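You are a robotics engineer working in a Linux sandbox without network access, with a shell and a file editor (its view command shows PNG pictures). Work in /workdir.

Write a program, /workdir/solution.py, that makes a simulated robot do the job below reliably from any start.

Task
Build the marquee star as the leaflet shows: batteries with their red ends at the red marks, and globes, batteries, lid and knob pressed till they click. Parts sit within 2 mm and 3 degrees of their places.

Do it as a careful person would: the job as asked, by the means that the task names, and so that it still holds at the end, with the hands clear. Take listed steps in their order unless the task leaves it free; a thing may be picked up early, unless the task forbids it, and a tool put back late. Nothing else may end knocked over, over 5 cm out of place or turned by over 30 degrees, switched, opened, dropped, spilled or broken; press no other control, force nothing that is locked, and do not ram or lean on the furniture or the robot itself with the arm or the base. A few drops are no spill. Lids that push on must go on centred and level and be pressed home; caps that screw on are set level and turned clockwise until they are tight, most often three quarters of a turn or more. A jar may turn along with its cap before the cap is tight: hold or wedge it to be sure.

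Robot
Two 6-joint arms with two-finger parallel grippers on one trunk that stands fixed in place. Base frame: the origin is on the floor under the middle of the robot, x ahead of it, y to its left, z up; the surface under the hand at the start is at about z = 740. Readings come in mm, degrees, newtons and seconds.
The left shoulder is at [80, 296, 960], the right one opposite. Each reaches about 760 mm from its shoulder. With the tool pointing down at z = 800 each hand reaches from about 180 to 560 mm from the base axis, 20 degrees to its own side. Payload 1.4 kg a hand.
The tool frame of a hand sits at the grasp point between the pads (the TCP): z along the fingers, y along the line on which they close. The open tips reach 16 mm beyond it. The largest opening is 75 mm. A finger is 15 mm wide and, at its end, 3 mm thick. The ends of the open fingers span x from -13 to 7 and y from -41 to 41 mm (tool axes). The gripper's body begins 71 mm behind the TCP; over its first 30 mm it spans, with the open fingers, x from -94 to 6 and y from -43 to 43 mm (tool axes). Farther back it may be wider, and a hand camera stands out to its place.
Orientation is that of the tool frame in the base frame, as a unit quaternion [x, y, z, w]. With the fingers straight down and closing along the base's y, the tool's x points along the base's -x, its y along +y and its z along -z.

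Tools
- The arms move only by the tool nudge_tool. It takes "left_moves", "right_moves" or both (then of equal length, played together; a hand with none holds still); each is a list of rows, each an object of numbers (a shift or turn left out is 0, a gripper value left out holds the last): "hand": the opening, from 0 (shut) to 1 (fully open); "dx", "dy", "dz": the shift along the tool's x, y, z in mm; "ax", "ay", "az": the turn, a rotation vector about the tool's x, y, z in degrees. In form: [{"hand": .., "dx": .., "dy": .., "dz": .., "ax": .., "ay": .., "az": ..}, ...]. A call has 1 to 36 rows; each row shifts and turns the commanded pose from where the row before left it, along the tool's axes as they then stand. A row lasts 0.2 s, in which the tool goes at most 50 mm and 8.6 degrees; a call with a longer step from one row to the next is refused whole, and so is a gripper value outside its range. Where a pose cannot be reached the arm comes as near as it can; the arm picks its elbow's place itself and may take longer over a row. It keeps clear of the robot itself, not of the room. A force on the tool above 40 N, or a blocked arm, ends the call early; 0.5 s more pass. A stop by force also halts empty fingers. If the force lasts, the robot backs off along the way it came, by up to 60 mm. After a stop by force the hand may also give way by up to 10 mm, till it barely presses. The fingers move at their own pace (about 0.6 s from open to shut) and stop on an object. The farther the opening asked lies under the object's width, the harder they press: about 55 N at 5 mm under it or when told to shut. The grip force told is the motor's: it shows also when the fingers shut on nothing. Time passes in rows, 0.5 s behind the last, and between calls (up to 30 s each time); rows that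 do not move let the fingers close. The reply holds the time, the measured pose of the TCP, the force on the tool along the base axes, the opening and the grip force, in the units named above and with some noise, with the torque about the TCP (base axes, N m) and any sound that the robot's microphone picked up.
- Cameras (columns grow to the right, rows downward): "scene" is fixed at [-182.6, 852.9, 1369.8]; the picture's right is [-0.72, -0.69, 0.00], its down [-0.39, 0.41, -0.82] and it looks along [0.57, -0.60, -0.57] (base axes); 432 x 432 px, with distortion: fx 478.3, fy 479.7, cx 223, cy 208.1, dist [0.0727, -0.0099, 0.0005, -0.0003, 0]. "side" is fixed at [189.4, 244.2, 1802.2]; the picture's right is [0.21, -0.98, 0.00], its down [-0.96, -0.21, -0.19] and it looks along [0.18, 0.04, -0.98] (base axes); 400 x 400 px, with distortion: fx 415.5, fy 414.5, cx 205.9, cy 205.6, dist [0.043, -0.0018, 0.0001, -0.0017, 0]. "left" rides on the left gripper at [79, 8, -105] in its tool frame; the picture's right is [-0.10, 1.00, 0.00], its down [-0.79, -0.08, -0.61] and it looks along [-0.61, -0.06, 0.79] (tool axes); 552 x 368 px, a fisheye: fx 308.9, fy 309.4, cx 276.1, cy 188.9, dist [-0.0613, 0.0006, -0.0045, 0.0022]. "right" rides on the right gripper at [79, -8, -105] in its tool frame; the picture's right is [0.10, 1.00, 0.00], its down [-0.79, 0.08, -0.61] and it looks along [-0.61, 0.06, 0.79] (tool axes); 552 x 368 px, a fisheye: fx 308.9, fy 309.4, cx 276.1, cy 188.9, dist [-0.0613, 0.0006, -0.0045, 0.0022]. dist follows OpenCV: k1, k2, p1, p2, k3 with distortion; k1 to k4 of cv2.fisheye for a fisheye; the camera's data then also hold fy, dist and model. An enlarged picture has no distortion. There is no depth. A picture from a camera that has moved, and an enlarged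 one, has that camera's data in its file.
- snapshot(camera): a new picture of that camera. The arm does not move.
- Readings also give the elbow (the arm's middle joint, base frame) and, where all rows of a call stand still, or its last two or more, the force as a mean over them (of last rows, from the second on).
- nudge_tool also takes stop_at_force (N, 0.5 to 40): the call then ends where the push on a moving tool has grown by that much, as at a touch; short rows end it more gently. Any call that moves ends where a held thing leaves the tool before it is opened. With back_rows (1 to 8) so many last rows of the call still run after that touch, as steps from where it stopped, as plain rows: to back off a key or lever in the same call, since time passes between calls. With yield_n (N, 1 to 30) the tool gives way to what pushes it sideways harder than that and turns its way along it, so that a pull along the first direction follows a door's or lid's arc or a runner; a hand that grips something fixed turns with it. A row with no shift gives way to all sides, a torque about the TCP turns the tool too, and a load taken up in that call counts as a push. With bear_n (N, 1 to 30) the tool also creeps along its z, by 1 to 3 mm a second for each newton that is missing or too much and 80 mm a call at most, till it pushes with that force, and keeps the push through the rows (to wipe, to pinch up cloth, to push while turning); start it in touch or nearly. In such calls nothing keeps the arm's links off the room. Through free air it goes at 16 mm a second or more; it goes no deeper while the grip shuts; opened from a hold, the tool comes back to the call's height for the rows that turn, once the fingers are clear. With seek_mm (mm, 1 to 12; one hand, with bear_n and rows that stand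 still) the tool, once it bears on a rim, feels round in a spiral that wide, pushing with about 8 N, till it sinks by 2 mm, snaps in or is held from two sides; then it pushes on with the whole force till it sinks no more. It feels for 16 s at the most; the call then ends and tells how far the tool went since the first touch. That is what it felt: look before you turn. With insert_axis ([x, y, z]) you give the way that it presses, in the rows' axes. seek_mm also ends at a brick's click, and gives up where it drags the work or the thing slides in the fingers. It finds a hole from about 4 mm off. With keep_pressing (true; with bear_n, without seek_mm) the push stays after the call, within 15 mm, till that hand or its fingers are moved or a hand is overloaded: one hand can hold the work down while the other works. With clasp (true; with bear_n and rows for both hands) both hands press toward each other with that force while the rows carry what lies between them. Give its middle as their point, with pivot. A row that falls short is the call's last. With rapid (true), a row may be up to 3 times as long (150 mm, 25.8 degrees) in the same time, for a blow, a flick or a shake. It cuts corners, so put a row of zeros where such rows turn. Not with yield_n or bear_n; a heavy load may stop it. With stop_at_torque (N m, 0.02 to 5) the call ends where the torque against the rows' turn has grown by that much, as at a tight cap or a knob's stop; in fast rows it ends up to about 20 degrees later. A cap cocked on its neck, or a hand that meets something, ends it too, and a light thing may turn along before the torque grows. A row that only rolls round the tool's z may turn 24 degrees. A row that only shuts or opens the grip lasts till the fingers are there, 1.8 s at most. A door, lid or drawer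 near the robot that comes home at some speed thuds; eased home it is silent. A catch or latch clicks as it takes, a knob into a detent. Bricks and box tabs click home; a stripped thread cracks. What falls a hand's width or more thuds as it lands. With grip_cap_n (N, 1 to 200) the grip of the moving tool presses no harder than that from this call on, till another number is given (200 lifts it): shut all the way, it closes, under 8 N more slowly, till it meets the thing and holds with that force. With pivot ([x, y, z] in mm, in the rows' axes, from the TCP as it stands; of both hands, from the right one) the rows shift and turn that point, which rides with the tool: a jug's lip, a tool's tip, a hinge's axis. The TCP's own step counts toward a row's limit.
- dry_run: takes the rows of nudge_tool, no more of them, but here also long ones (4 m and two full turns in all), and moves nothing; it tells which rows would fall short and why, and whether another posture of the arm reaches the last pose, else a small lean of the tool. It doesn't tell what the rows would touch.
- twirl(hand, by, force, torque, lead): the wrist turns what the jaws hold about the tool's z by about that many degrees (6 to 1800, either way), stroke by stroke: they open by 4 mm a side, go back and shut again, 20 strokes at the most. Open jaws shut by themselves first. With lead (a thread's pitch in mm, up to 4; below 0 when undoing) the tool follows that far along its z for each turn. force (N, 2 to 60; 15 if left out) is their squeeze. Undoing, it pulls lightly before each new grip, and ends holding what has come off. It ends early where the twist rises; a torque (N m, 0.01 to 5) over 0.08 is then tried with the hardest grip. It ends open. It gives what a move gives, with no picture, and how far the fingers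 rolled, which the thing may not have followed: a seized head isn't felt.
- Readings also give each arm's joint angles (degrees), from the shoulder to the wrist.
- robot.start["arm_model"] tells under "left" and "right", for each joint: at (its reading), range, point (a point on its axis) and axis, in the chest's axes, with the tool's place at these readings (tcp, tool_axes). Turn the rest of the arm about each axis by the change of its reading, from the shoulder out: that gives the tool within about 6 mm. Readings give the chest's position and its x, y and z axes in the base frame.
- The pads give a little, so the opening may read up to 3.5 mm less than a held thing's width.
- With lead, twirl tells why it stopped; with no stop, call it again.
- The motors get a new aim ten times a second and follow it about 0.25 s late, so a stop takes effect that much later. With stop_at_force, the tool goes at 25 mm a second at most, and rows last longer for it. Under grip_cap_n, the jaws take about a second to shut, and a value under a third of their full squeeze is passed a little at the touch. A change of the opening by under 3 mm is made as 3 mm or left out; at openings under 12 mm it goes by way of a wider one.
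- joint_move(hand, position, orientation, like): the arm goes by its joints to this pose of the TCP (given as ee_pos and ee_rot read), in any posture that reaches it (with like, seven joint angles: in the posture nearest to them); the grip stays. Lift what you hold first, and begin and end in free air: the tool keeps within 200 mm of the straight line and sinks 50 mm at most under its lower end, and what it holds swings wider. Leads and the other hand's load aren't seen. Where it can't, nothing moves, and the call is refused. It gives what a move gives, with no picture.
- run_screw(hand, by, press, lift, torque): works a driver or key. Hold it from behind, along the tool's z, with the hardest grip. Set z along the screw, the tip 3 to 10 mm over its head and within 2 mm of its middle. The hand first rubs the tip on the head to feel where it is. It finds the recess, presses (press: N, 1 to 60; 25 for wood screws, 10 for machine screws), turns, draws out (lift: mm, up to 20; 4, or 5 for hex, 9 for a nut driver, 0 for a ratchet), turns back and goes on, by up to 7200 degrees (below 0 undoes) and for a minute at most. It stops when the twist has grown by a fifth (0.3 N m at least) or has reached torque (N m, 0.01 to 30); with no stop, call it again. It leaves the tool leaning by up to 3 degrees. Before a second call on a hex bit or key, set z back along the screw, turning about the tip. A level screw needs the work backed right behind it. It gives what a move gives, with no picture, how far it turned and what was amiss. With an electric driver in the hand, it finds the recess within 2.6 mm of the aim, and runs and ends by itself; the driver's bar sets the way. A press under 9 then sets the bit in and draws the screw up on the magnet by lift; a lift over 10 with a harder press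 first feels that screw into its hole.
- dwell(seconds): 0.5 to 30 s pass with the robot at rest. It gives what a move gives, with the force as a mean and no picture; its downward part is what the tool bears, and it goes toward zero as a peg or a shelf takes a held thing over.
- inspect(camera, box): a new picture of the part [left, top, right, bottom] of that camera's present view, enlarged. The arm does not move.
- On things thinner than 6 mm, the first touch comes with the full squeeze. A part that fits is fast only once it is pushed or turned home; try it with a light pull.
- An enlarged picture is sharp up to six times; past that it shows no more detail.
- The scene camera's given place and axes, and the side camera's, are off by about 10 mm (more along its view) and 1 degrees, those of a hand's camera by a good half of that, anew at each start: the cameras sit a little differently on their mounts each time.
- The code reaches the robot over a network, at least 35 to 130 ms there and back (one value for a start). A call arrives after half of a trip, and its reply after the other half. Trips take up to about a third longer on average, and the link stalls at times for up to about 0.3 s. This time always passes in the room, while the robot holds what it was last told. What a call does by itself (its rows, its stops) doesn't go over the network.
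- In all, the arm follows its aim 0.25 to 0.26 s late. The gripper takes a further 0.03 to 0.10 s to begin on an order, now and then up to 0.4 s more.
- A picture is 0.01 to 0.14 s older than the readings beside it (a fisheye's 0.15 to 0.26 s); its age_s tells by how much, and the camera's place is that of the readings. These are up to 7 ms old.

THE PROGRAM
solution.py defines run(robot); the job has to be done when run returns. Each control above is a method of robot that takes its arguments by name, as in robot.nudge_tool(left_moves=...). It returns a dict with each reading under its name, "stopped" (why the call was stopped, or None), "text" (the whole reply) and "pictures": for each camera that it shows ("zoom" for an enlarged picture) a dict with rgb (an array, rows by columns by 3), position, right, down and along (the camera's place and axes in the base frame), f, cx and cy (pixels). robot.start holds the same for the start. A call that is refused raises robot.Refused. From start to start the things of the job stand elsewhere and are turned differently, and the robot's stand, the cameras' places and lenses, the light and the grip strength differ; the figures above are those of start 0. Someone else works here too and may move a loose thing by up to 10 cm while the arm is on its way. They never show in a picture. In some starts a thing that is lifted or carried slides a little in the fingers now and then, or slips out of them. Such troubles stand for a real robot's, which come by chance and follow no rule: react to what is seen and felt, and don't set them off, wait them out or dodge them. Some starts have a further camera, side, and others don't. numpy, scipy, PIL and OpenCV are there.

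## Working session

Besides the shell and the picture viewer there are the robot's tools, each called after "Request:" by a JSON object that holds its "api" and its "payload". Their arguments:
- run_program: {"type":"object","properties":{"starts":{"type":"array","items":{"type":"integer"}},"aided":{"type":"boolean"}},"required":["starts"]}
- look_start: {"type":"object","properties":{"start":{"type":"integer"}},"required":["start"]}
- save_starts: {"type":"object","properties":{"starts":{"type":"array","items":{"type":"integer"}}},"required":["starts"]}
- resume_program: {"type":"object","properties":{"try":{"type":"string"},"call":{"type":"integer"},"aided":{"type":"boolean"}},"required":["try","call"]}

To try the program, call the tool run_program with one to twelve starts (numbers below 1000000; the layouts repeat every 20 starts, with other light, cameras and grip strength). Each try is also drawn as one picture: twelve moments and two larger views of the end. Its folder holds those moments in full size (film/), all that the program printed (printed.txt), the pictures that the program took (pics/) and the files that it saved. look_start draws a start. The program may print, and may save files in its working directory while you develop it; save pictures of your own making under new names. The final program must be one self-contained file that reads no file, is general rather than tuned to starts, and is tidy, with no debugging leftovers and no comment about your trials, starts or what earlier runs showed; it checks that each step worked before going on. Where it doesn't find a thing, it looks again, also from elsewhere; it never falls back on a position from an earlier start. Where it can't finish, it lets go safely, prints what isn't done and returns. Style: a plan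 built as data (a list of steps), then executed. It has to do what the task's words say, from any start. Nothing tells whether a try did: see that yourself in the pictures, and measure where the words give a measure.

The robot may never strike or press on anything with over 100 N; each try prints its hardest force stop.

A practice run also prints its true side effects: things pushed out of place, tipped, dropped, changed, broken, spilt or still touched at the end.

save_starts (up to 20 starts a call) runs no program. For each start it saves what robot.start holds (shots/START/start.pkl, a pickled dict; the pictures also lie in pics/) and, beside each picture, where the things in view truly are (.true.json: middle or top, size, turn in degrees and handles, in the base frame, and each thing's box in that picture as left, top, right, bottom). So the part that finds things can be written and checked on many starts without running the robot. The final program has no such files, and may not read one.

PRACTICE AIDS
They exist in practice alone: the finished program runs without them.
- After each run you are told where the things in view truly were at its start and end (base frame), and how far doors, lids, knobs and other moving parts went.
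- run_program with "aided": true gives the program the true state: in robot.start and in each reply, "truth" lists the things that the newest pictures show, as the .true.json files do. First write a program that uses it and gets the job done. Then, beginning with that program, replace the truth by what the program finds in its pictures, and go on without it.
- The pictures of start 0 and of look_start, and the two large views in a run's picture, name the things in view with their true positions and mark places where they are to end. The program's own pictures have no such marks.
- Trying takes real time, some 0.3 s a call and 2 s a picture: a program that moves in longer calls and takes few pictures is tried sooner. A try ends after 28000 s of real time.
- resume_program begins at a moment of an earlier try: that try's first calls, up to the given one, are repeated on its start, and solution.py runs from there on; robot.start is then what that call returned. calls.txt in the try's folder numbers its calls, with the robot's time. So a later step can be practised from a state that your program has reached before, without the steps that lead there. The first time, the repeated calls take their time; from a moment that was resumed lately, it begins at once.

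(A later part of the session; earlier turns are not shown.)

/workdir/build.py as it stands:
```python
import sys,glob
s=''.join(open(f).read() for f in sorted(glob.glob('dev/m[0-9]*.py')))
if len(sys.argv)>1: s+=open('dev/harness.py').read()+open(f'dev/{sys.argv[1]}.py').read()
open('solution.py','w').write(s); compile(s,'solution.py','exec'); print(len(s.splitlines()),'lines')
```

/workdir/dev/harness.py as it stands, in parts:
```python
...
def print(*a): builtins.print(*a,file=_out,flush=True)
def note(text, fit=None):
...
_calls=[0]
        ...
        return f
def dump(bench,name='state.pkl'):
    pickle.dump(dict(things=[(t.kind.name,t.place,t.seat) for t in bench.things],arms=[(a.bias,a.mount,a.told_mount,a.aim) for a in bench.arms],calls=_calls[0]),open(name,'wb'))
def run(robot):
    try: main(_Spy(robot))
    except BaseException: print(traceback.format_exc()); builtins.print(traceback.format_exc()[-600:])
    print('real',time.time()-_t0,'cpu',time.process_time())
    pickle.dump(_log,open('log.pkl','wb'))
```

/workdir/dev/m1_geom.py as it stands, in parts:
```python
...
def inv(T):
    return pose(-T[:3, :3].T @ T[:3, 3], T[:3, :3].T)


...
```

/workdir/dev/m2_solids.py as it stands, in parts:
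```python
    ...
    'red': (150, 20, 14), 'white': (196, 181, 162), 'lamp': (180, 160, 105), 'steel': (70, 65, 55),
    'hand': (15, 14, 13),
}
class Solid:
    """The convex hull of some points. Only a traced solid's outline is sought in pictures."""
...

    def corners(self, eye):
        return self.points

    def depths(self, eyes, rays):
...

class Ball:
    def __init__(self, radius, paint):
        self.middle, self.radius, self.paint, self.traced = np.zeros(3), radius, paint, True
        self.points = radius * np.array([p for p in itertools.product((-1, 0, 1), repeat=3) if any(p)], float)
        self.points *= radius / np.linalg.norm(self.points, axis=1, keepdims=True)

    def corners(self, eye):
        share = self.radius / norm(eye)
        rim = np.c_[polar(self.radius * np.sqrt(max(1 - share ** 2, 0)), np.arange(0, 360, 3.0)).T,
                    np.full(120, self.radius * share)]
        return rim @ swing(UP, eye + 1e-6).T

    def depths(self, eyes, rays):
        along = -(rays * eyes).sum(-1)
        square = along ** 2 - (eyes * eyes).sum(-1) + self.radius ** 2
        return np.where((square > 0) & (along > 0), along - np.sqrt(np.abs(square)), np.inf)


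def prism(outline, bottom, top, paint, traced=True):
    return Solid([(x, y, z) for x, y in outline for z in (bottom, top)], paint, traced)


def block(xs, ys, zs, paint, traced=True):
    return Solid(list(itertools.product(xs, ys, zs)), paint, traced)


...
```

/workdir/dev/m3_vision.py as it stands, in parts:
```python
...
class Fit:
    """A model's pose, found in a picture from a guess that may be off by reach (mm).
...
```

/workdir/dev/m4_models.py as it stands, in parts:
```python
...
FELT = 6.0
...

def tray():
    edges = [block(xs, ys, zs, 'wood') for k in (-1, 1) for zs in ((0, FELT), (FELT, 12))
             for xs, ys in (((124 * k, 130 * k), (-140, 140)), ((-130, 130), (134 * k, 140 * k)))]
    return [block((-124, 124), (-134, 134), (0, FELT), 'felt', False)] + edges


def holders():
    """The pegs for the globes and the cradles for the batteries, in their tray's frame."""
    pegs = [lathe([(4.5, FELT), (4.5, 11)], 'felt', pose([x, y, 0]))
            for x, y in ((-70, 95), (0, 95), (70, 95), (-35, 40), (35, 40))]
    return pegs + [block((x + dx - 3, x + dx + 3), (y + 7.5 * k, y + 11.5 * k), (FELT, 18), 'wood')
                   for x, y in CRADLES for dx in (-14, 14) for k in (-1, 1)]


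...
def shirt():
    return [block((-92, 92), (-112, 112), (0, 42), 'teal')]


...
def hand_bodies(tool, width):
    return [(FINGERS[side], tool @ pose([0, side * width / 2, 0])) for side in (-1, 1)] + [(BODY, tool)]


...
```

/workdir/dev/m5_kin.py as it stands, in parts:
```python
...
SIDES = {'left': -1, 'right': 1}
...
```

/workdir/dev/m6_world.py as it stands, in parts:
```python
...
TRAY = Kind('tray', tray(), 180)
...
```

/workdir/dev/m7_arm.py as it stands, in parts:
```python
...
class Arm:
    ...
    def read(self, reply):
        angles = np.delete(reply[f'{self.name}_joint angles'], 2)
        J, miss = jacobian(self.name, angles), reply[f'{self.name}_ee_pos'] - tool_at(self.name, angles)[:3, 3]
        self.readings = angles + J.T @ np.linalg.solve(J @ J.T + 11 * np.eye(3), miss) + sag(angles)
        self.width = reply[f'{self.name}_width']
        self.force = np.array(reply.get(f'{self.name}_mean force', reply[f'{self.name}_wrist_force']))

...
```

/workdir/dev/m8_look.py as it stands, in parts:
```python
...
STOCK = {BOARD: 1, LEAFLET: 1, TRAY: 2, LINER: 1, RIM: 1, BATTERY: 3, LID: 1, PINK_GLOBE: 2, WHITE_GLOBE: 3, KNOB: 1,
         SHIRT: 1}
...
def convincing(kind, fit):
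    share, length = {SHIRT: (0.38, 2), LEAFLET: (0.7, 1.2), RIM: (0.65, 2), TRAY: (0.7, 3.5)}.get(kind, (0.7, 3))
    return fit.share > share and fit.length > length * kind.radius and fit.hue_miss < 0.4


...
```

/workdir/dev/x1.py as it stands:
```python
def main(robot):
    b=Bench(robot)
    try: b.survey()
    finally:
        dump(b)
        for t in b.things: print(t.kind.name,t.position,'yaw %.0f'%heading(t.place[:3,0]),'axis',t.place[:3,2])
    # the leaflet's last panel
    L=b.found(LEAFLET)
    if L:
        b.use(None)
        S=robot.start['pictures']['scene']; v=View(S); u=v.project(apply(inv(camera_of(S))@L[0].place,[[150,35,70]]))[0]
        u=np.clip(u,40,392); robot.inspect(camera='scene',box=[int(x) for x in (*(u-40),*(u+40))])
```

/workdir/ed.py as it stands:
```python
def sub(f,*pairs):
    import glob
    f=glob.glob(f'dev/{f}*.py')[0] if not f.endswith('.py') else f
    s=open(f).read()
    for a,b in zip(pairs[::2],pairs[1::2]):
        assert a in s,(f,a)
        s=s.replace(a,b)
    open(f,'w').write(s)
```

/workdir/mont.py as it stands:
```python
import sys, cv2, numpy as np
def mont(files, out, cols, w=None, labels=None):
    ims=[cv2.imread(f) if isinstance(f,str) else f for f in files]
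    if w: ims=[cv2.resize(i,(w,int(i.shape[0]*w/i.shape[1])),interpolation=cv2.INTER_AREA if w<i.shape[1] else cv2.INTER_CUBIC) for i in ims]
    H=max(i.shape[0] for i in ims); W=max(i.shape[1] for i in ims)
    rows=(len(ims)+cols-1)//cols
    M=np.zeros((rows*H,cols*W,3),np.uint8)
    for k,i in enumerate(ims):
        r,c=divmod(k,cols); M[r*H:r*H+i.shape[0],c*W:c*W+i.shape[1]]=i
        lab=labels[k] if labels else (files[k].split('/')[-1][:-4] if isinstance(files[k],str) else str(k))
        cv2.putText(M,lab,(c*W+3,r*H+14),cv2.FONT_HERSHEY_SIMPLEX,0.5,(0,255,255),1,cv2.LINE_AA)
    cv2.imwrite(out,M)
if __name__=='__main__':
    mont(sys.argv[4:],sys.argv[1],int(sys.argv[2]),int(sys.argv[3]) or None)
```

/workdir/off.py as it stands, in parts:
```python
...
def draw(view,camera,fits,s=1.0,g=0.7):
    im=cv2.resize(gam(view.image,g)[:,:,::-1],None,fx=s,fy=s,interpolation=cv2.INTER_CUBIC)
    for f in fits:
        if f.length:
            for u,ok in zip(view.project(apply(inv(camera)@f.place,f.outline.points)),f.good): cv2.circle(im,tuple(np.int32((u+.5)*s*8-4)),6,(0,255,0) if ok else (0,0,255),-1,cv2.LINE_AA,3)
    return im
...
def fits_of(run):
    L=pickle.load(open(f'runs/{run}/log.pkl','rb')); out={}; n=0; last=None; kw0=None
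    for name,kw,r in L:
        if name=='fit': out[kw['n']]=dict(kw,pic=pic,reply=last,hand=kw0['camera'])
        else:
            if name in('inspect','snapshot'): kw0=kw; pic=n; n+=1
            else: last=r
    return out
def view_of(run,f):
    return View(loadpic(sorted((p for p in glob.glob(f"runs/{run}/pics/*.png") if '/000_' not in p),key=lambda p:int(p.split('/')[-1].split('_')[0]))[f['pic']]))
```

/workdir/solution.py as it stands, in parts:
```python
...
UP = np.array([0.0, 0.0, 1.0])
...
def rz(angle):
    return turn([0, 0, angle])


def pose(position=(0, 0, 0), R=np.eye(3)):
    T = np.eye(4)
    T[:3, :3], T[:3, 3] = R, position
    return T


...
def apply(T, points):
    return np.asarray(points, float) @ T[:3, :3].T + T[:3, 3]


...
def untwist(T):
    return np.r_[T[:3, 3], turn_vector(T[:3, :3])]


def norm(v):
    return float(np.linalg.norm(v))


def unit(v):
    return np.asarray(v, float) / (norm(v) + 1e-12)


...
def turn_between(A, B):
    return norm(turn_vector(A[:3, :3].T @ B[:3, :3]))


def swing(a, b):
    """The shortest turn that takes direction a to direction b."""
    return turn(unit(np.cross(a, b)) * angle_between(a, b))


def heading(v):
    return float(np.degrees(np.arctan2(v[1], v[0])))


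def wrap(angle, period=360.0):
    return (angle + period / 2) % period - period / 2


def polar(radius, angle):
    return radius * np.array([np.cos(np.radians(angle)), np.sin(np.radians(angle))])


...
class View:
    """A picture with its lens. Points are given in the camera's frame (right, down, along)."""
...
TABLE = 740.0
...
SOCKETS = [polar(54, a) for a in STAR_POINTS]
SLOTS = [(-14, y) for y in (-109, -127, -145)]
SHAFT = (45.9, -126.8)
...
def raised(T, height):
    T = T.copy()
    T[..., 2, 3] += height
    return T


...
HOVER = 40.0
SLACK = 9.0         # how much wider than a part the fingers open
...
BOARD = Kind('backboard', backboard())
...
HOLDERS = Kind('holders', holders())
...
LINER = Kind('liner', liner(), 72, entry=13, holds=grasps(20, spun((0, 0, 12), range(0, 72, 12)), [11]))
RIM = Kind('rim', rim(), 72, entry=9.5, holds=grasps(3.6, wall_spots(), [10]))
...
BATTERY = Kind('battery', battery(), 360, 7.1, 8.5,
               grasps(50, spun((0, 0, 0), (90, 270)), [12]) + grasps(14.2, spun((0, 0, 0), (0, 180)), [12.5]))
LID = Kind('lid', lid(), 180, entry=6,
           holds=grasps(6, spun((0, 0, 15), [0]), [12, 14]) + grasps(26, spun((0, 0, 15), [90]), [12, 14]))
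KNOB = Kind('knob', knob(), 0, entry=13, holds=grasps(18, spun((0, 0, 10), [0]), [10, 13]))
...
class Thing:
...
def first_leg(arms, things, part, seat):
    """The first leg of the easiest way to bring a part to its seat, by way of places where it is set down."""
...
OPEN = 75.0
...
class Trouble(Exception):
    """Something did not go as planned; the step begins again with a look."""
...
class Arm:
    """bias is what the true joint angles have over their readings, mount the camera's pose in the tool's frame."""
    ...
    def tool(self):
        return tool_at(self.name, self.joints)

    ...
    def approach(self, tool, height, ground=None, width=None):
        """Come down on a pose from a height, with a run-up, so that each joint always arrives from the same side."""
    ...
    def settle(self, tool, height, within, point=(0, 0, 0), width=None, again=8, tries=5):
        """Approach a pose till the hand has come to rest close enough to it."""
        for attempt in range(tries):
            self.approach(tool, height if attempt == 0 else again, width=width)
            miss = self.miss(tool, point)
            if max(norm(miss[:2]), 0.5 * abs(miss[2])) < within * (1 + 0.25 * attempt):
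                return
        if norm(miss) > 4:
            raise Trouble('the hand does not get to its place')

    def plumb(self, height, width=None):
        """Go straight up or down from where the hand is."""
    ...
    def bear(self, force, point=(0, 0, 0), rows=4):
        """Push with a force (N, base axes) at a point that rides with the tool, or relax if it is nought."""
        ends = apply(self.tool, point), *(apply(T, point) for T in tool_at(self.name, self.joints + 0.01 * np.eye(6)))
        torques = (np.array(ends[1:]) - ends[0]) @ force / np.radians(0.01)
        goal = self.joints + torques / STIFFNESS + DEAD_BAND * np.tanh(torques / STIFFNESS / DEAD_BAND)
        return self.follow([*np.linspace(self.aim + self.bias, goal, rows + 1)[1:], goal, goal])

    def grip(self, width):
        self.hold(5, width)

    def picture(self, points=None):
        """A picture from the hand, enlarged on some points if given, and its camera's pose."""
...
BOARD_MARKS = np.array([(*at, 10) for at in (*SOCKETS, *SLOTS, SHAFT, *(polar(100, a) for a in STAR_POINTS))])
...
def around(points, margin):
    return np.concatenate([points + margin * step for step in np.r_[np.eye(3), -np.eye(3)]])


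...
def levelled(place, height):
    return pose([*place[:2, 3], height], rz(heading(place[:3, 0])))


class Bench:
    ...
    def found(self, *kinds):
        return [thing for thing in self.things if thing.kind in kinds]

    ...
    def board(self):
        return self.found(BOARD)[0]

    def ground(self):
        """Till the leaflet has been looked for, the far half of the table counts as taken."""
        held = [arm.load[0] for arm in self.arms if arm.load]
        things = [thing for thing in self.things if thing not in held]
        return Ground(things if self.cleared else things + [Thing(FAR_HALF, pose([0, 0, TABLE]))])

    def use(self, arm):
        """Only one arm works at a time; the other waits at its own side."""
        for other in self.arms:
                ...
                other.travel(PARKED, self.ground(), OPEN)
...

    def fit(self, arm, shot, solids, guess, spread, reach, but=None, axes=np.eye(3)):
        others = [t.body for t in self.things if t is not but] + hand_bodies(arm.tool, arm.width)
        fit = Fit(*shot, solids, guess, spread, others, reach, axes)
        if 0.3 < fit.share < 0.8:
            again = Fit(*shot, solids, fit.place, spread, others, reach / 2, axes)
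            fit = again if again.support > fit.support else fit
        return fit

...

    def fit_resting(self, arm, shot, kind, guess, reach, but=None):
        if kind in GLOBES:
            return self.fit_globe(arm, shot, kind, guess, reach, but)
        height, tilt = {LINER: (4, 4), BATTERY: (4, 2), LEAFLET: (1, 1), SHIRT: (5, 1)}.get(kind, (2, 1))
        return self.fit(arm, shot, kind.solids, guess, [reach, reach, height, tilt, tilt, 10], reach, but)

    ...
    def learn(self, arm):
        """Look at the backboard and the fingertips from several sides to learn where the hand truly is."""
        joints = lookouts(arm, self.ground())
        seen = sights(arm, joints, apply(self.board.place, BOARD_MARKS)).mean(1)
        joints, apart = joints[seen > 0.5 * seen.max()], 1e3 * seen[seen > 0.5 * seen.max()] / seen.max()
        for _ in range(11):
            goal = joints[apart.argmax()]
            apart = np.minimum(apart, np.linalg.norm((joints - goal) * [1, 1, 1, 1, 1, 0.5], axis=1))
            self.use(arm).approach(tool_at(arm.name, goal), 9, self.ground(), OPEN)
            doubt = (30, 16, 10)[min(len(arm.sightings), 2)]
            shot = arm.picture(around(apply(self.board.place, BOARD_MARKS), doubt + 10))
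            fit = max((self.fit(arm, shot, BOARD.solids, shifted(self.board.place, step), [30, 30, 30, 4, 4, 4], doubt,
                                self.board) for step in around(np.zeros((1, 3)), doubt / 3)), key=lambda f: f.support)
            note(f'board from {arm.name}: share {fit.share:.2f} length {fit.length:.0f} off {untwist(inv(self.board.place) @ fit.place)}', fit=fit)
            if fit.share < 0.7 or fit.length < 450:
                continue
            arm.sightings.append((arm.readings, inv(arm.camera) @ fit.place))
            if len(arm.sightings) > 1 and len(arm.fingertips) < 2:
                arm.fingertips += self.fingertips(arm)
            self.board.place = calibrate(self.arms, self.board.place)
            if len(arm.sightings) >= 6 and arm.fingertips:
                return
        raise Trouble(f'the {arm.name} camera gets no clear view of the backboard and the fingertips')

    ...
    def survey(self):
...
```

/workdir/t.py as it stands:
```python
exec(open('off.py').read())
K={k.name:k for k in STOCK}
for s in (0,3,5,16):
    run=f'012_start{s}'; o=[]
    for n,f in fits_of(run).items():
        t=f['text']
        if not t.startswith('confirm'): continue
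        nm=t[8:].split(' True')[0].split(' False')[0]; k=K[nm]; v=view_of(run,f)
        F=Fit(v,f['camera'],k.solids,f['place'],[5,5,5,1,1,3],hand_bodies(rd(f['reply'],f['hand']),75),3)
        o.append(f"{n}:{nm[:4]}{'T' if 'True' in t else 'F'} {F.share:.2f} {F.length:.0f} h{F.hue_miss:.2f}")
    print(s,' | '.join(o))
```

```bash
cd /workdir && sed -i "s/hand_bodies(rd(f\['reply'\],f\['hand'\]),75)/hand_bodies(f['camera']@inv(M[f['hand']]),75)/; s/    run=f'012_start{s}'; o=\[\]/    run=f'012_start{s}'; o=[]; M={h:a[1] for h,a in zip(SIDES,pickle.load(open(f'runs\/{run}\/state.pkl','rb'))['arms'])}/" t.py && python3 t.py
```

```text
0 1:backT 0.88 1289 h0.01 | 20:leafT 1.00 501 h0.02 | 21:trayT 0.64 1795 h0.15 | 22:lineT 0.86 676 h0.28 | 23:rimT 0.72 1133 h0.26 | 24:battT 0.96 123 h0.06 | 25:battT 0.96 125 h0.06 | 26:lidF 0.38 231 h0.03 | 27:lidF 0.41 255 h0.21 | 28:lidF 0.48 237 h0.02 | 29:pinkT 0.84 89 h0.06 | 30:pinkT 1.00 85 h0.04 | 31:whitT 0.96 86 h0.05 | 32:whitT 0.95 91 h0.03 | 33:whitF 0.86 96 h0.03 | 34:whitF 0.23 85 h0.01 | 35:knobT 1.00 72 h0.09 | 36:battT 0.96 127 h0.08 | 37:lidT 0.96 220 h0.03 | 38:whitF 0.97 90 h0.05 | 39:whitT 1.00 82 h0.05 | 40:trayF 0.76 806 h0.01 | 41:trayF 0.36 1249 h0.28 | 42:trayT 0.46 1552 h0.10
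3 1:backT 0.95 1433 h0.04 | 19:leafT 0.92 1077 h0.07 | 20:trayT 0.67 1871 h0.18 | 21:trayT 0.64 1744 h0.05 | 22:lineT 0.86 577 h0.05 | 23:rimF 0.42 1004 h0.74 | 24:battT 0.88 132 h0.09 | 25:battT 0.90 133 h0.07 | 26:battT 0.90 135 h0.06 | 27:lidT 0.93 251 h0.06 | 28:pinkT 0.87 86 h0.04 | 29:pinkT 0.93 85 h0.04 | 30:whitT 0.96 91 h0.05 | 31:knobT 1.00 69 h0.09 | 32:whitF 0.33 87 h0.08 | 33:whitF 0.35 91 h0.03 | 34:whitT 0.99 90 h0.01 | 35:whitT 0.84 88 h0.48 | 36:rimF 0.30 715 h0.64 | 37:rimF 0.47 701 h0.33
5 1:backT 0.99 1319 h0.07 | 20:leafT 0.94 764 h0.01 | 21:trayT 0.51 1389 h0.12 | 22:lineT 0.76 318 h0.04 | 23:rimT 0.83 633 h0.29 | 24:battT 0.90 128 h0.04 | 25:whitT 0.97 89 h0.03 | 26:knobF 0.31 51 h0.12 | 27:battT 0.93 128 h0.06 | 28:lidT 1.00 253 h0.04 | 29:pinkF 0.14 62 h0.49 | 30:pinkF 0.05 97 h0.50 | 31:pinkF 0.46 58 h0.04 | 32:whitF 0.24 93 h0.01 | 33:whitT 0.97 90 h0.03 | 34:whitT 0.91 86 h0.08 | 35:knobT 0.97 66 h0.09 | 36:battF 0.28 136 h0.67 | 37:battT 0.94 134 h0.09 | 38:pinkT 0.92 89 h0.10 | 39:trayF 0.48 1363 h0.13 | 40:shirF 0.43 381 h0.56 | 41:shirF 0.44 333 h0.62 | 42:shirF 0.37 386 h0.73
16 1:backT 0.96 1074 h0.03 | 22:leafT 1.00 622 h0.03 | 23:trayF 0.56 1325 h0.16 | 24:battT 0.94 134 h0.05 | 25:battT 0.95 133 h0.06 | 26:battT 0.91 135 h0.05 | 27:lidT 1.00 234 h0.02 | 28:pinkT 0.88 90 h0.05 | 29:pinkT 0.88 87 h0.04 | 30:whitF 0.58 77 h0.03 | 31:whitF 0.44 98 h0.03 | 32:whitF 0.31 101 h0.41 | 33:knobT 0.89 74 h0.11 | 34:trayF 0.57 1153 h0.15 | 35:whitT 0.98 78 h0.06 | 36:whitF 0.60 92 h0.07 | 37:whitT 0.98 91 h0.05 | 38:trayF 0.37 1195 h0.14 | 39:trayF 0.32 1799 h0.36 | 40:trayF 0.26 1678 h0.36 | 41:lineT 0.88 678 h0.48 | 42:rimF 0.48 1242 h0.11 | 43:whitF 0.33 99 h0.04 | 44:whitF 0.19 87 h0.03 | 45:trayF 0.52 1101 h0.18 | 46:whitF 0.42 86 h0.05 | 47:whitF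 0.38 86 h0.04 | 48:whitT 0.97 92 h0.04 | 49:trayF 0.81 1049 h0.09 | 50:trayF 0.55 1681 h0.19 | 51:trayT 0.60 1807 h0.20 | 52:rimT 0.51 1124 h0.32 | 53:shirF 0.45 494 h0.54 | 54:shirF 0.43 494 h0.54 | 55:shirF 0.46 490 h0.53 | 56:shirF 0.47 490 h0.54 | 57:shirF 0.32 430 h0.60 | 58:shirF 0.46 387 h0.47 | 59:shirF 0.53 412 h0.47 | 60:shirF 0.20 426 h0.69 | 61:shirF 0.49 389 h0.47 | 62:shirF 0.33 439 h0.58 | 63:shirF 0.22 452 h0.72
```

```bash
cd /workdir && cat > t.py <<'E'
exec(open('off.py').read())
ims=[]
for s,n in ((0,40),(3,20),(16,49),(16,34),(3,21),(16,51)):
    run=f'012_start{s}'; M={h:a[1] for h,a in zip(SIDES,pickle.load(open(f'runs/{run}/state.pkl','rb'))['arms'])}
    f=fits_of(run)[n]; v=view_of(run,f)
    F=Fit(v,f['camera'],TRAY.solids,f['place'],[15,15,15,2,2,3],hand_bodies(f['camera']@inv(M[f['hand']]),75),6)
    im=draw(v,f['camera'],[F],1.5); ims.append(cv2.resize(im,(640,640))); print(F.share)
cv2.imwrite('v/a.png',np.vstack([np.hstack(ims[:3]),np.hstack(ims[3:])]))
f=fits_of('012_start16')[55]; v=view_of('012_start16',f); print(v.image[100:130,250:270].reshape(-1,3).mean(0),v.image.shape, v.image[30:50,20:40].reshape(-1,3).mean(0))
E
python3 t.py
```

```text
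0.7640449438202247
0.6696035242290749
0.7177615571776156
0.5693069306930693
0.6287425149700598
0.6391437308868502
[136.08 137.4   77.9 ] (552, 552, 3) [160.82 153.89 113.89]
```

View /workdir/v/a.png

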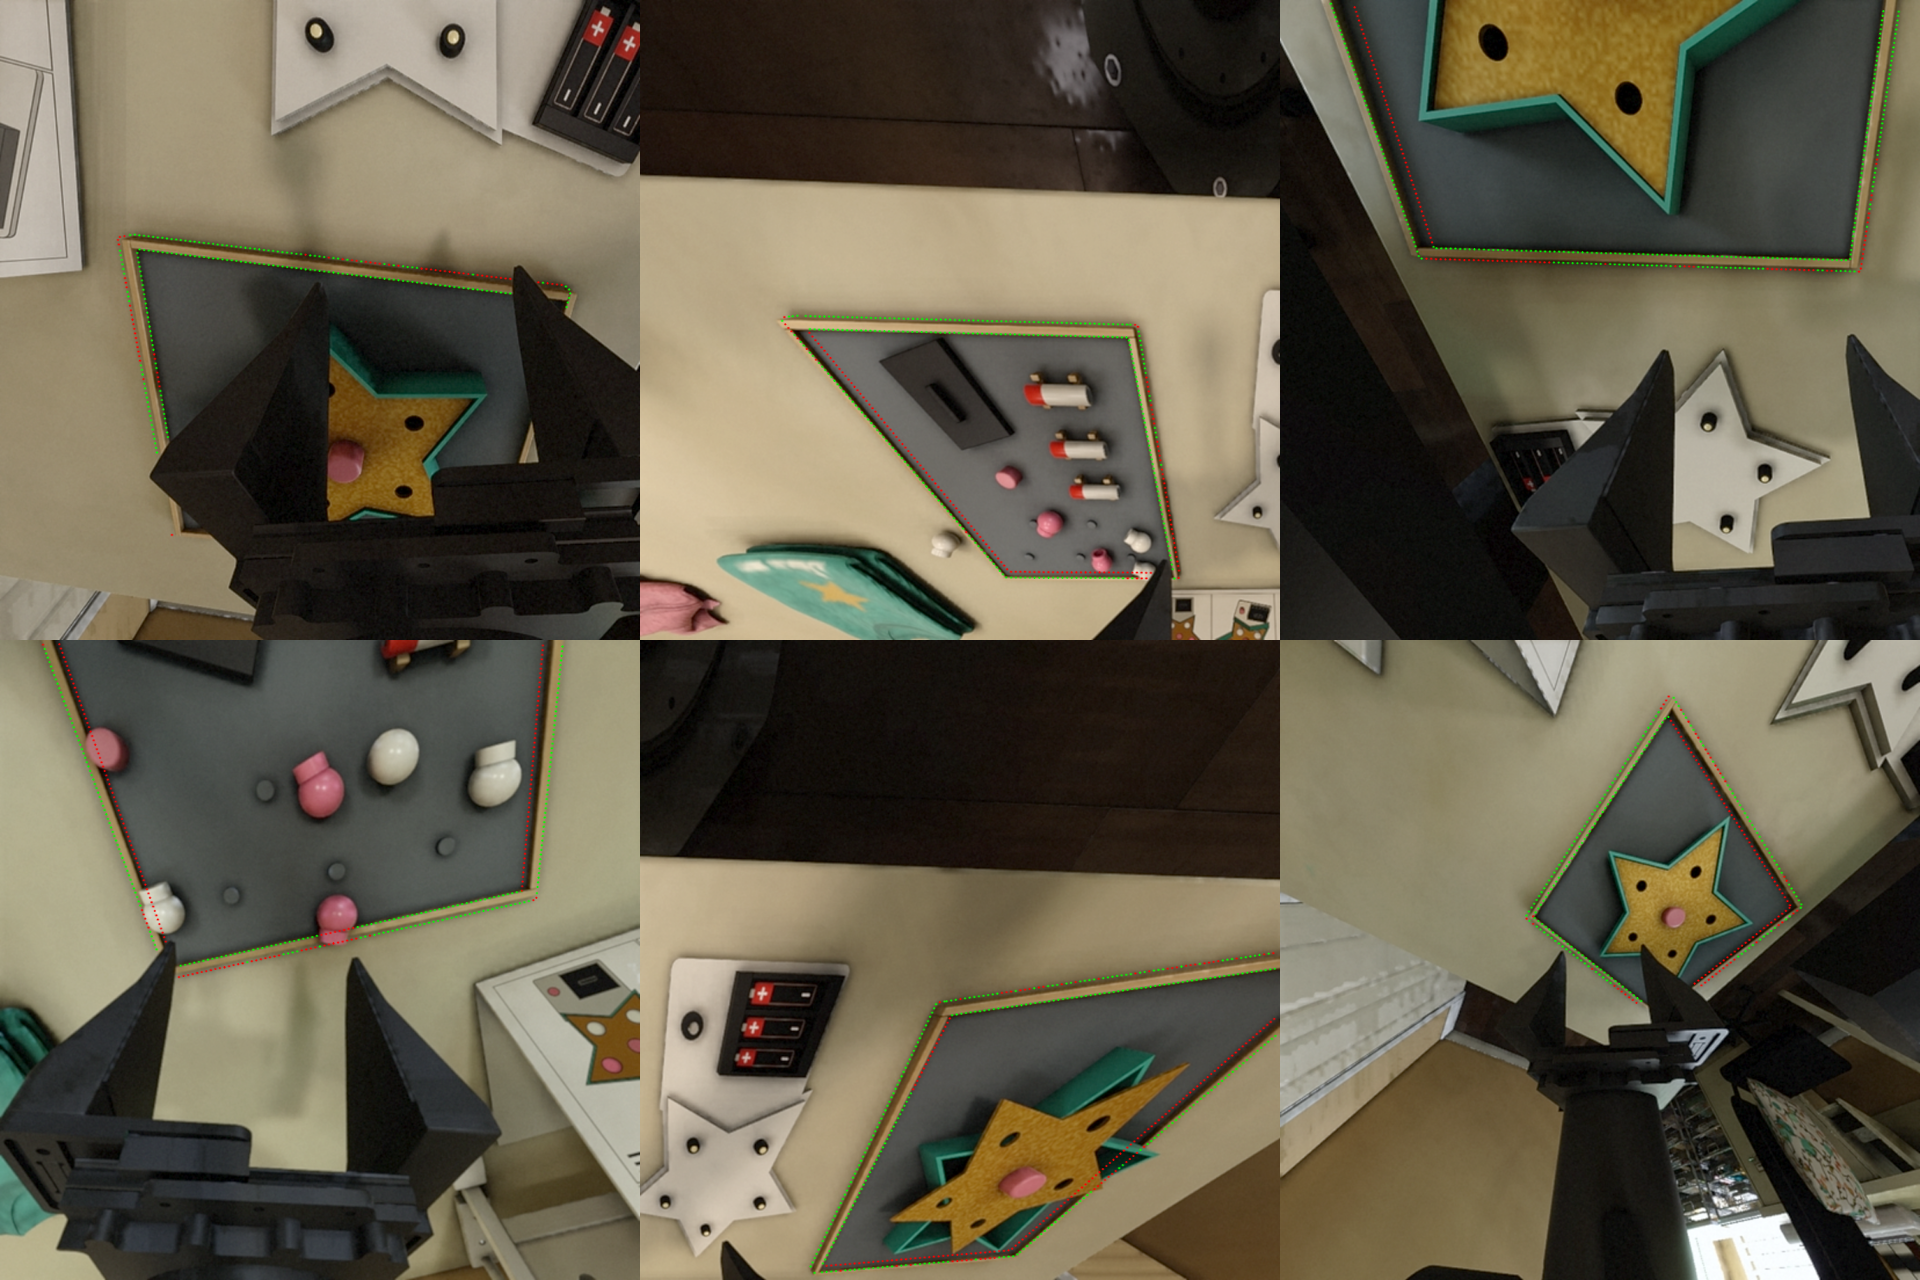

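```bash
cd /workdir && python3 - <<'E'
exec(open('ed.py').read())
s=open('dev/m4_models.py').read(); a=s.index('def tray():'); b=s.index('def holders():')
s=s[:a]+'''def tray():
    """The inner walls lie in shade, so the dark felt seems to reach up to the top of the frame."""
    solids = [block((-124, 124), (-134, 134), (0, FELT), 'felt', False)]
    for k in (-1, 1):
        solids += [block((124 * k, 130 * k), (-140, 140), (11.9, 12), 'table'),
                   block((-130, 130), (134 * k, 140 * k), (11.9, 12), 'table'),
                   block((124 * k, 125 * k), (-134, 134), (9, 11.9), 'felt', False),
                   block((-124, 124), (134 * k, 135 * k), (9, 11.9), 'felt', False)]
    return solids


'''+s[b:]
s=s.replace("(0, 42), 'teal')","(0, 42), 'mint')").replace("(9, 11.9), 'felt'","(FELT, 11.9), 'felt'")
open('dev/m4_models.py','w').write(s)
sub('m2',"'hand': (15, 14, 13),","'mint': (62, 125, 95), 'hand': (15, 14, 13),")
sub('m8',"TRAY: (0.7, 3.5)}","TRAY: (0.75, 2.8)}","fit.hue_miss < 0.4","fit.hue_miss < (0.3 if kind.small else 0.6)")
E
cat > t.py <<'E'
exec(open('off.py').read())
K={k.name:k for k in STOCK}
for s in (0,3,5,16):
    run=f'012_start{s}'; o=[]; M={h:a[1] for h,a in zip(SIDES,pickle.load(open(f'runs/{run}/state.pkl','rb'))['arms'])}
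    for n,f in fits_of(run).items():
        t=f['text']
        if not t.startswith(('confirm tray','confirm shirt')): continue
        nm=t[8:].split(' True')[0].split(' False')[0]; k=K[nm]; v=view_of(run,f)
        F=Fit(v,f['camera'],k.solids,f['place'],[15,15,15,1,1,3],hand_bodies(f['camera']@inv(M[f['hand']]),75),8)
        o.append(f"{n}:{nm[:4]}{'T' if 'True' in t else 'F'} {F.share:.2f} {F.length:.0f} h{F.hue_miss:.2f}")
    print(s,' | '.join(o))
print(TRAY.radius)
E
python3 t.py
```

```text
0 21:trayT 0.86 884 h0.16 | 40:trayF 0.98 382 h0.29 | 41:trayF 0.43 602 h0.04 | 42:trayT 0.76 779 h0.29
3 20:trayT 0.99 918 h0.15 | 21:trayT 0.96 994 h0.26
5 21:trayT 0.81 907 h0.18 | 39:trayF 1.00 931 h0.23 | 40:shirF 0.46 378 h0.12 | 41:shirF 0.42 331 h0.18 | 42:shirF 0.39 378 h0.29
16 23:trayF 0.82 892 h0.17 | 34:trayF 0.89 564 h0.22 | 38:trayF 0.60 569 h0.23 | 39:trayF 0.51 892 h0.04 | 40:trayF 0.47 835 h0.04 | 45:trayF 0.64 539 h0.18 | 49:trayF 1.00 515 h0.24 | 50:trayF 0.90 806 h0.14 | 51:trayT 1.00 883 h0.14 | 53:shirF 0.44 494 h0.11 | 54:shirF 0.44 494 h0.12 | 55:shirF 0.47 490 h0.11 | 56:shirF 0.47 490 h0.10 | 57:shirF 0.30 426 h0.16 | 58:shirF 0.46 387 h0.06 | 59:shirF 0.52 412 h0.06 | 60:shirF 0.24 424 h0.13 | 61:shirF 0.52 393 h0.06 | 62:shirF 0.38 437 h0.12 | 63:shirF 0.19 452 h0.24
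191.049731745428
```

```bash
cd /workdir && python3 - <<'E'
exec(open('ed.py').read())
sub('m8',"TRAY: (0.75, 2.8)}","TRAY: (0.85, 2.6)}")
sub('m2',"""    def corners(self, eye):
        return self.points
""","""    def moved(self, place):
        return Solid(apply(place, self.points), self.paint, self.traced)

    def corners(self, eye):
        return self.points
""")
s=open('dev/m2_solids.py').read(); a=s.index('class Ball:'); b=s.index('def prism(')
s=s[:a]+'''class Ball:
    def __init__(self, radius, paint, middle=np.zeros(3)):
        self.middle, self.radius, self.paint, self.traced = middle, radius, paint, True
        self.points = middle + radius * np.array([unit(p) for p in itertools.product((-1, 0, 1), repeat=3) if any(p)])

    def moved(self, place):
        return Ball(self.radius, self.paint, apply(place, self.middle))

    def corners(self, eye):
        share = self.radius / norm(eye - self.middle)
        rim = np.c_[polar(self.radius * np.sqrt(max(1 - share ** 2, 0)), np.arange(0, 360, 3.0)).T,
                    np.full(120, self.radius * share)]
        return self.middle + rim @ swing(UP, eye - self.middle + 1e-6).T

    def depths(self, eyes, rays):
        to = self.middle - eyes
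        along = (rays * to).sum(-1)
        square = along ** 2 - (to * to).sum(-1) + self.radius ** 2
        return np.where((square > 0) & (along > 0), along - np.sqrt(np.abs(square)), np.inf)


'''+s[b:]
open('dev/m2_solids.py','w').write(s)
sub('m8',"reach, but=None, axes=np.eye(3)):\n        others = [t.body for t in self.things if t is not but]","reach, but=(), axes=np.eye(3)):\n        others = [t.body for t in self.things if t not in but]",
"def fit_resting(self, arm, shot, kind, guess, reach, but=None):","def fit_resting(self, arm, shot, kind, guess, reach, but=()):",
"                                self.board) for step","                                [self.board]) for step")
E
cat > dev/m9_build.py <<'E'
# ----------------------------------------------------------------------------
# Handling the parts
# ----------------------------------------------------------------------------

def aligned(kind, tool, held, goal):
    """The tool pose nearest to a given one at which a part, so held, lies at its goal."""
    R = (tool @ held)[:3, :3]
    R = swing(R[:, 2], goal[:3, 2]) @ R
    if kind.period:
        spin = heading(goal[:3, :3].T @ R[:, 0])
        R = goal[:3, :3] @ rz(spin - wrap(spin, kind.period))
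    return pose(goal[:3, 3], R) @ inv(held)


def describe(fit, guess):
    return f'share {fit.share:.2f} length {fit.length:.0f} off {untwist(inv(guess) @ fit.place)}'


class Builder(Bench):
    def seated(self):
        return [thing for thing in self.things if thing.seat is not None]

    def loose(self, kind):
        return [thing for thing in self.found(kind) if thing.seat is None]

    def move_board(self, place):
        self.board.place = place
        for thing in self.seated():
            thing.place = place @ thing.seat

    def sight_board(self, arm, reach=6):
        """Fit the backboard with all that is on it."""
        solids = BOARD.solids + [solid.moved(thing.seat) for thing in self.seated() for solid in thing.kind.solids]
        guess = levelled(self.board.place, TABLE)
        shot = arm.picture(around(apply(guess, BOARD_MARKS), 15))
        fit = self.fit(arm, shot, solids, guess, [reach, reach, 2, 0.7, 0.7, 2], reach, [self.board, *self.seated()])
        note(f'board {describe(fit, guess)}', fit=fit)
        if fit.share > 0.6 and fit.length > 150:
            self.move_board(fit.place)
            return True
        return False

    def sight_part(self, arm, part, reach):
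        shot = arm.picture(around(apply(part.place, part.kind.points), reach + 3))
        fit = self.fit_resting(arm, shot, part.kind, part.place, reach, [part])
        note(f'sight {part.kind.name} {describe(fit, part.place)} at {fit.place[:3, 3]}', fit=fit)
        if not convincing(part.kind, fit):
            raise Trouble(f'the {part.kind.name} is not where it was')
        part.place = fit.place

    def sight_load(self, arm, seat=None):
        """See how the part sits in the fingers, and in the same picture just where its seat is."""
        part, grasp = arm.load
        part.place = guess = arm.tool @ inv(grasp)
        points = apply(guess, part.kind.points)
        shot = arm.picture(around(points if seat is None else np.r_[points, apply(self.board.place @ seat, part.kind.points)], 6))
        fit = self.fit(arm, shot, part.kind.solids, guess, [3, 1, 3, 3, 8, 3], 5, [part], arm.tool[:3, :3])
        note(f'held {part.kind.name} {describe(fit, guess)} in tool {(inv(arm.tool) @ fit.place)[:3, 3]}', fit=fit)
        if fit.share < 0.6:
            raise Trouble(f'the {part.kind.name} is not in the hand as it should be')
        part.place, arm.load = fit.place, (part, inv(fit.place) @ arm.tool)
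        if seat is not None and part.kind.small:
            fit = self.fit(arm, shot, BOARD.solids, self.board.place, [1, 1, 0.3, 0.1, 0.1, 0.3], 2.5, [self.board])
            note(f'seat {describe(fit, self.board.place)}', fit=fit)
            if fit.share > 0.6:
                self.move_board(fit.place)

    def pick(self, part, leg):
        arm, kind = self.use(leg.arm), part.kind
        arm.approach(raised(leg.take, HOVER), 9, self.ground(), leg.width + 25)
        self.sight_part(arm, part, 8)
        take = aligned(kind, leg.take, inv(leg.grasp), part.place)
        arm.approach(raised(take, HOVER / 2), HOVER / 2, width=leg.width + SLACK + 6)
        self.sight_part(arm, part, 3)
        take = aligned(kind, take, inv(leg.grasp), part.place)
        arm.settle(take, HOVER / 2, 1.2, inv(leg.grasp)[:3, 3], leg.width + SLACK)
        grasp = inv(part.place) @ arm.tool
        arm.grip(0)
        note(f'gripped width {arm.width} for {leg.width} miss {arm.miss(take)} force {arm.force}')
        if abs(arm.width + 1 - leg.width) > 3.5:
            raise Trouble(f'the fingers did not get hold of the {kind.name}')
        arm.load = part, grasp @ pose([0, inv(grasp)[1, 3], 0])
        arm.plumb(HOVER)
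        note(f'lifted width {arm.width} force {arm.force}')

    def let_go(self, arm, width):
        part, grasp = arm.load
        part.place, arm.load = arm.tool @ inv(grasp), None
        arm.grip(width)
        arm.plumb(HOVER)

    def set_down(self, leg):
        arm = leg.arm
        part, _ = arm.load
        goal = leg.put @ inv(leg.grasp)
        arm.approach(raised(leg.put, HOVER), 9, self.ground())
        self.sight_load(arm)
        held = inv(arm.load[1])
        put = aligned(part.kind, leg.put, held, goal)
        arm.settle(raised(put, 4), HOVER - 4, 2.5, held[:3, 3])
        arm.plumb(-arm.miss(put, held[:3, 3])[2] - 2)
        note(f'set down miss {arm.miss(put, held[:3, 3])} force {arm.force}')
        self.let_go(arm, leg.width + SLACK)

    def press(self, arm, put, point, forces):
        for force in forces:
            clicked = arm.bear(-force * UP, point)
            note(f'press {force}: click {clicked} miss {arm.miss(put, point)} force {arm.force} width {arm.width}')
            if clicked:
                break
        arm.bear(0 * UP, point)
        note(f'relaxed miss {arm.miss(put, point)} force {arm.force}')
        return clicked

    def insert(self, leg, step):
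        arm = leg.arm
        part, _ = arm.load
        kind = part.kind
        arm.approach(raised(leg.put, HOVER), 9, self.ground())
        self.sight_board(arm)
        self.sight_load(arm, step.seat)
        held = inv(arm.load[1])
        put = aligned(kind, leg.put, held, self.board.place @ step.seat)
        point = held[:3, 3] + held[:3, 2] * kind.points[:, 2].min()
        note(f'put changes by {untwist(inv(leg.put) @ put)}')
        arm.settle(raised(put, kind.entry + 3), HOVER - kind.entry - 3, 0.6, point)
        note(f'above miss {arm.miss(put, point)} force {arm.force}')
        self.sight_board(arm, 3)
        self.sight_load(arm, step.seat)
        note(f'seen miss {untwist(inv(self.board.place @ step.seat) @ part.place)}')
        clicked = arm.plumb(-arm.miss(put, point)[2] - 3 + 7 * (kind is BATTERY))
        note(f'down click {clicked} miss {arm.miss(put, point)} force {arm.force}')
        if kind is not BATTERY:
            self.press(arm, put, point, (3, 8, 14, 20, 27, 34) if step.clicks else (3, 6))
        self.let_go(arm, leg.width + SLACK)
        self.check(arm, part, step)
        if kind is BATTERY:
            top = pose(apply(part.place, [0, 0, 7.1]), put[:3, :3]) @ pose([0, 0, -16])
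            arm.settle(raised(top, 4), HOVER - 4, 1, (0, 0, 16), 0)
            arm.plumb(-6)
            self.press(arm, top, (0, 0, 16), (3, 8, 14, 20, 27, 34))
            arm.plumb(HOVER, 40)
            self.check(arm, part, step)
        part.seat = inv(self.board.place) @ part.place

    def check(self, arm, part, step):
        arm.approach(arm.tool, 9, width=OPEN)
        self.sight_board(arm)
        guess = aligned(part.kind, part.place, np.eye(4), self.board.place @ step.seat)
        shot = arm.picture(around(apply(guess, part.kind.points), 14))
        fit = self.fit(arm, shot, part.kind.solids, guess, [3, 3, 4, 4, 4, 4], 6, [part])
        note(f'check {part.kind.name} {describe(fit, guess)}', fit=fit)
        part.place = fit.place

    def install(self, step):
        seat = self.board.place @ step.seat
        part, leg = min(((part, first_leg(self.arms, self.things, part, seat)) for part in self.loose(step.kind)),
                        key=lambda choice: choice[1].cost)
        while True:
            note(f'LEG {step.title}: {leg.arm.name} cost {leg.cost:.1f} last {leg.last} take {leg.take[:3, 3]} z {leg.take[:3, 2]} put {leg.put[:3, 3]} z {leg.put[:3, 2]}')
            if not np.isfinite(leg.cost):
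                raise Trouble(f'no hand can get at the {step.kind.name}')
            if leg.last and step.kind is LINER:
                self.use(leg.arm).approach(raised(leg.put, HOVER), 9, self.ground(), OPEN)
                self.sight_board(leg.arm)
            self.pick(part, leg)
            if leg.last:
                return self.insert(leg, step)
            self.set_down(leg)
            leg = first_leg(self.arms, self.things, part, seat)


# ----------------------------------------------------------------------------
# The plan, in the leaflet's order. Seats are given in the backboard's frame
# ----------------------------------------------------------------------------

@dataclass
class Step:
    title: str
    kind: Kind
    seat: np.ndarray
    clicks: bool


PLAN = [
    Step('glitter liner over the sockets', LINER, pose([0, 0, 9.4]), False),
    Step('rim round the liner', RIM, pose([0, 0, 3]), False),
    Step('white globe at the top', WHITE_GLOBE, pose([*SOCKETS[0], 29.5]), True),
    Step('pink globe on the left', PINK_GLOBE, pose([*SOCKETS[1], 29.5]), True),
    Step('pink globe on the right', PINK_GLOBE, pose([*SOCKETS[2], 29.5]), True),
    Step('white globe at the lower left', WHITE_GLOBE, pose([*SOCKETS[3], 29.5]), True),
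    Step('white globe at the lower right', WHITE_GLOBE, pose([*SOCKETS[4], 29.5]), True),
    Step('middle battery', BATTERY, pose([*SLOTS[1], 12.7]), True),
    Step('upper battery', BATTERY, pose([*SLOTS[0], 12.7]), True),
    Step('lower battery', BATTERY, pose([*SLOTS[2], 12.7]), True),
    Step('battery lid', LID, pose([*SLOTS[1], 13]), True),
    Step('dimmer knob', KNOB, pose([*SHAFT, 9.5]), True),
]
E
python3 - <<'E'
exec(open('ed.py').read())
s=open('dev/harness.py').read(); a=s.index('def dump('); b=s.index('def run(')
s=s[:a]+'''_KINDS={k.name:k for k in [*STOCK,HOLDERS]}
def dump(bench,name='state'):
    arms=[{k:v for k,v in vars(a).items() if k not in('robot','load','lens')}|dict(lens=vars(a.lens)|dict(image=None),load=a.load and (bench.things.index(a.load[0]),a.load[1])) for a in bench.arms]
    pickle.dump(dict(things=[(t.kind.name,t.place,t.seat) for t in bench.things],arms=arms,calls=_calls[0]),open(name+'.pkl','wb'))
    note(f'CHECKPOINT {name}')
def restore(robot):
    import base64
    st=pickle.loads(base64.b64decode(_STATE)); b=Builder.__new__(Builder); b.things=[]; b.arms=[]; b.cleared=True; _calls[0]=st['calls']
    for n,p,s in st['things']: t=Thing(_KINDS[n],p); t.seat=s; b.things.append(t)
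    for d in st['arms']:
        a=Arm.__new__(Arm); vars(a).update(d); a.robot=robot; a.lens=View.__new__(View); vars(a.lens).update(d['lens']); a.load=d['load'] and (b.things[d['load'][0]],d['load'][1]); b.arms.append(a)
    return b
'''+s[b:]
open('dev/harness.py','w').write(s)
open('build.py','w').write('''import sys,glob,base64,pickle
s=''.join(open(f).read() for f in sorted(glob.glob('dev/m[0-9]*.py')))
if len(sys.argv)>1:
    s+=open('dev/harness.py').read()+open(f'dev/{sys.argv[1]}.py').read()
    raw=open(sys.argv[2],'rb').read() if len(sys.argv)>2 else b''
    s+=f'\\n_STATE={base64.b64encode(raw)!r}\\n'
    if raw: print('resume at call',pickle.loads(raw)['calls'])
open('solution.py','w').write(s); compile(s,'solution.py','exec'); print(len(s.splitlines()),'lines')
''')
open('dev/x1.py','w').write('''def main(robot):
    if _STATE: b=restore(robot)
    else:
        b=Builder(robot); b.survey(); dump(b,'c0')
        for t in b.things: print(t.kind.name,t.position,'yaw %.0f'%heading(t.place[:3,0]),'axis',t.place[:3,2])
    for i,step in enumerate(PLAN[:STOP]):
        if i<len(b.seated()): continue
        b.install(step); dump(b,f'c{i+1}')
STOP=3
''')
sub('m7',"""            self.approach(tool, height if attempt == 0 else again, width=width)
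            miss = self.miss(tool, point)
""","""            self.approach(tool, height if attempt == 0 else again, width=width)
            miss = self.miss(tool, point)
            note(f'   settle {attempt} {miss} turn {turn_between(self.tool, tool):.2f}')
""")
E
python3 build.py x1
```

```text
1552 lines
```

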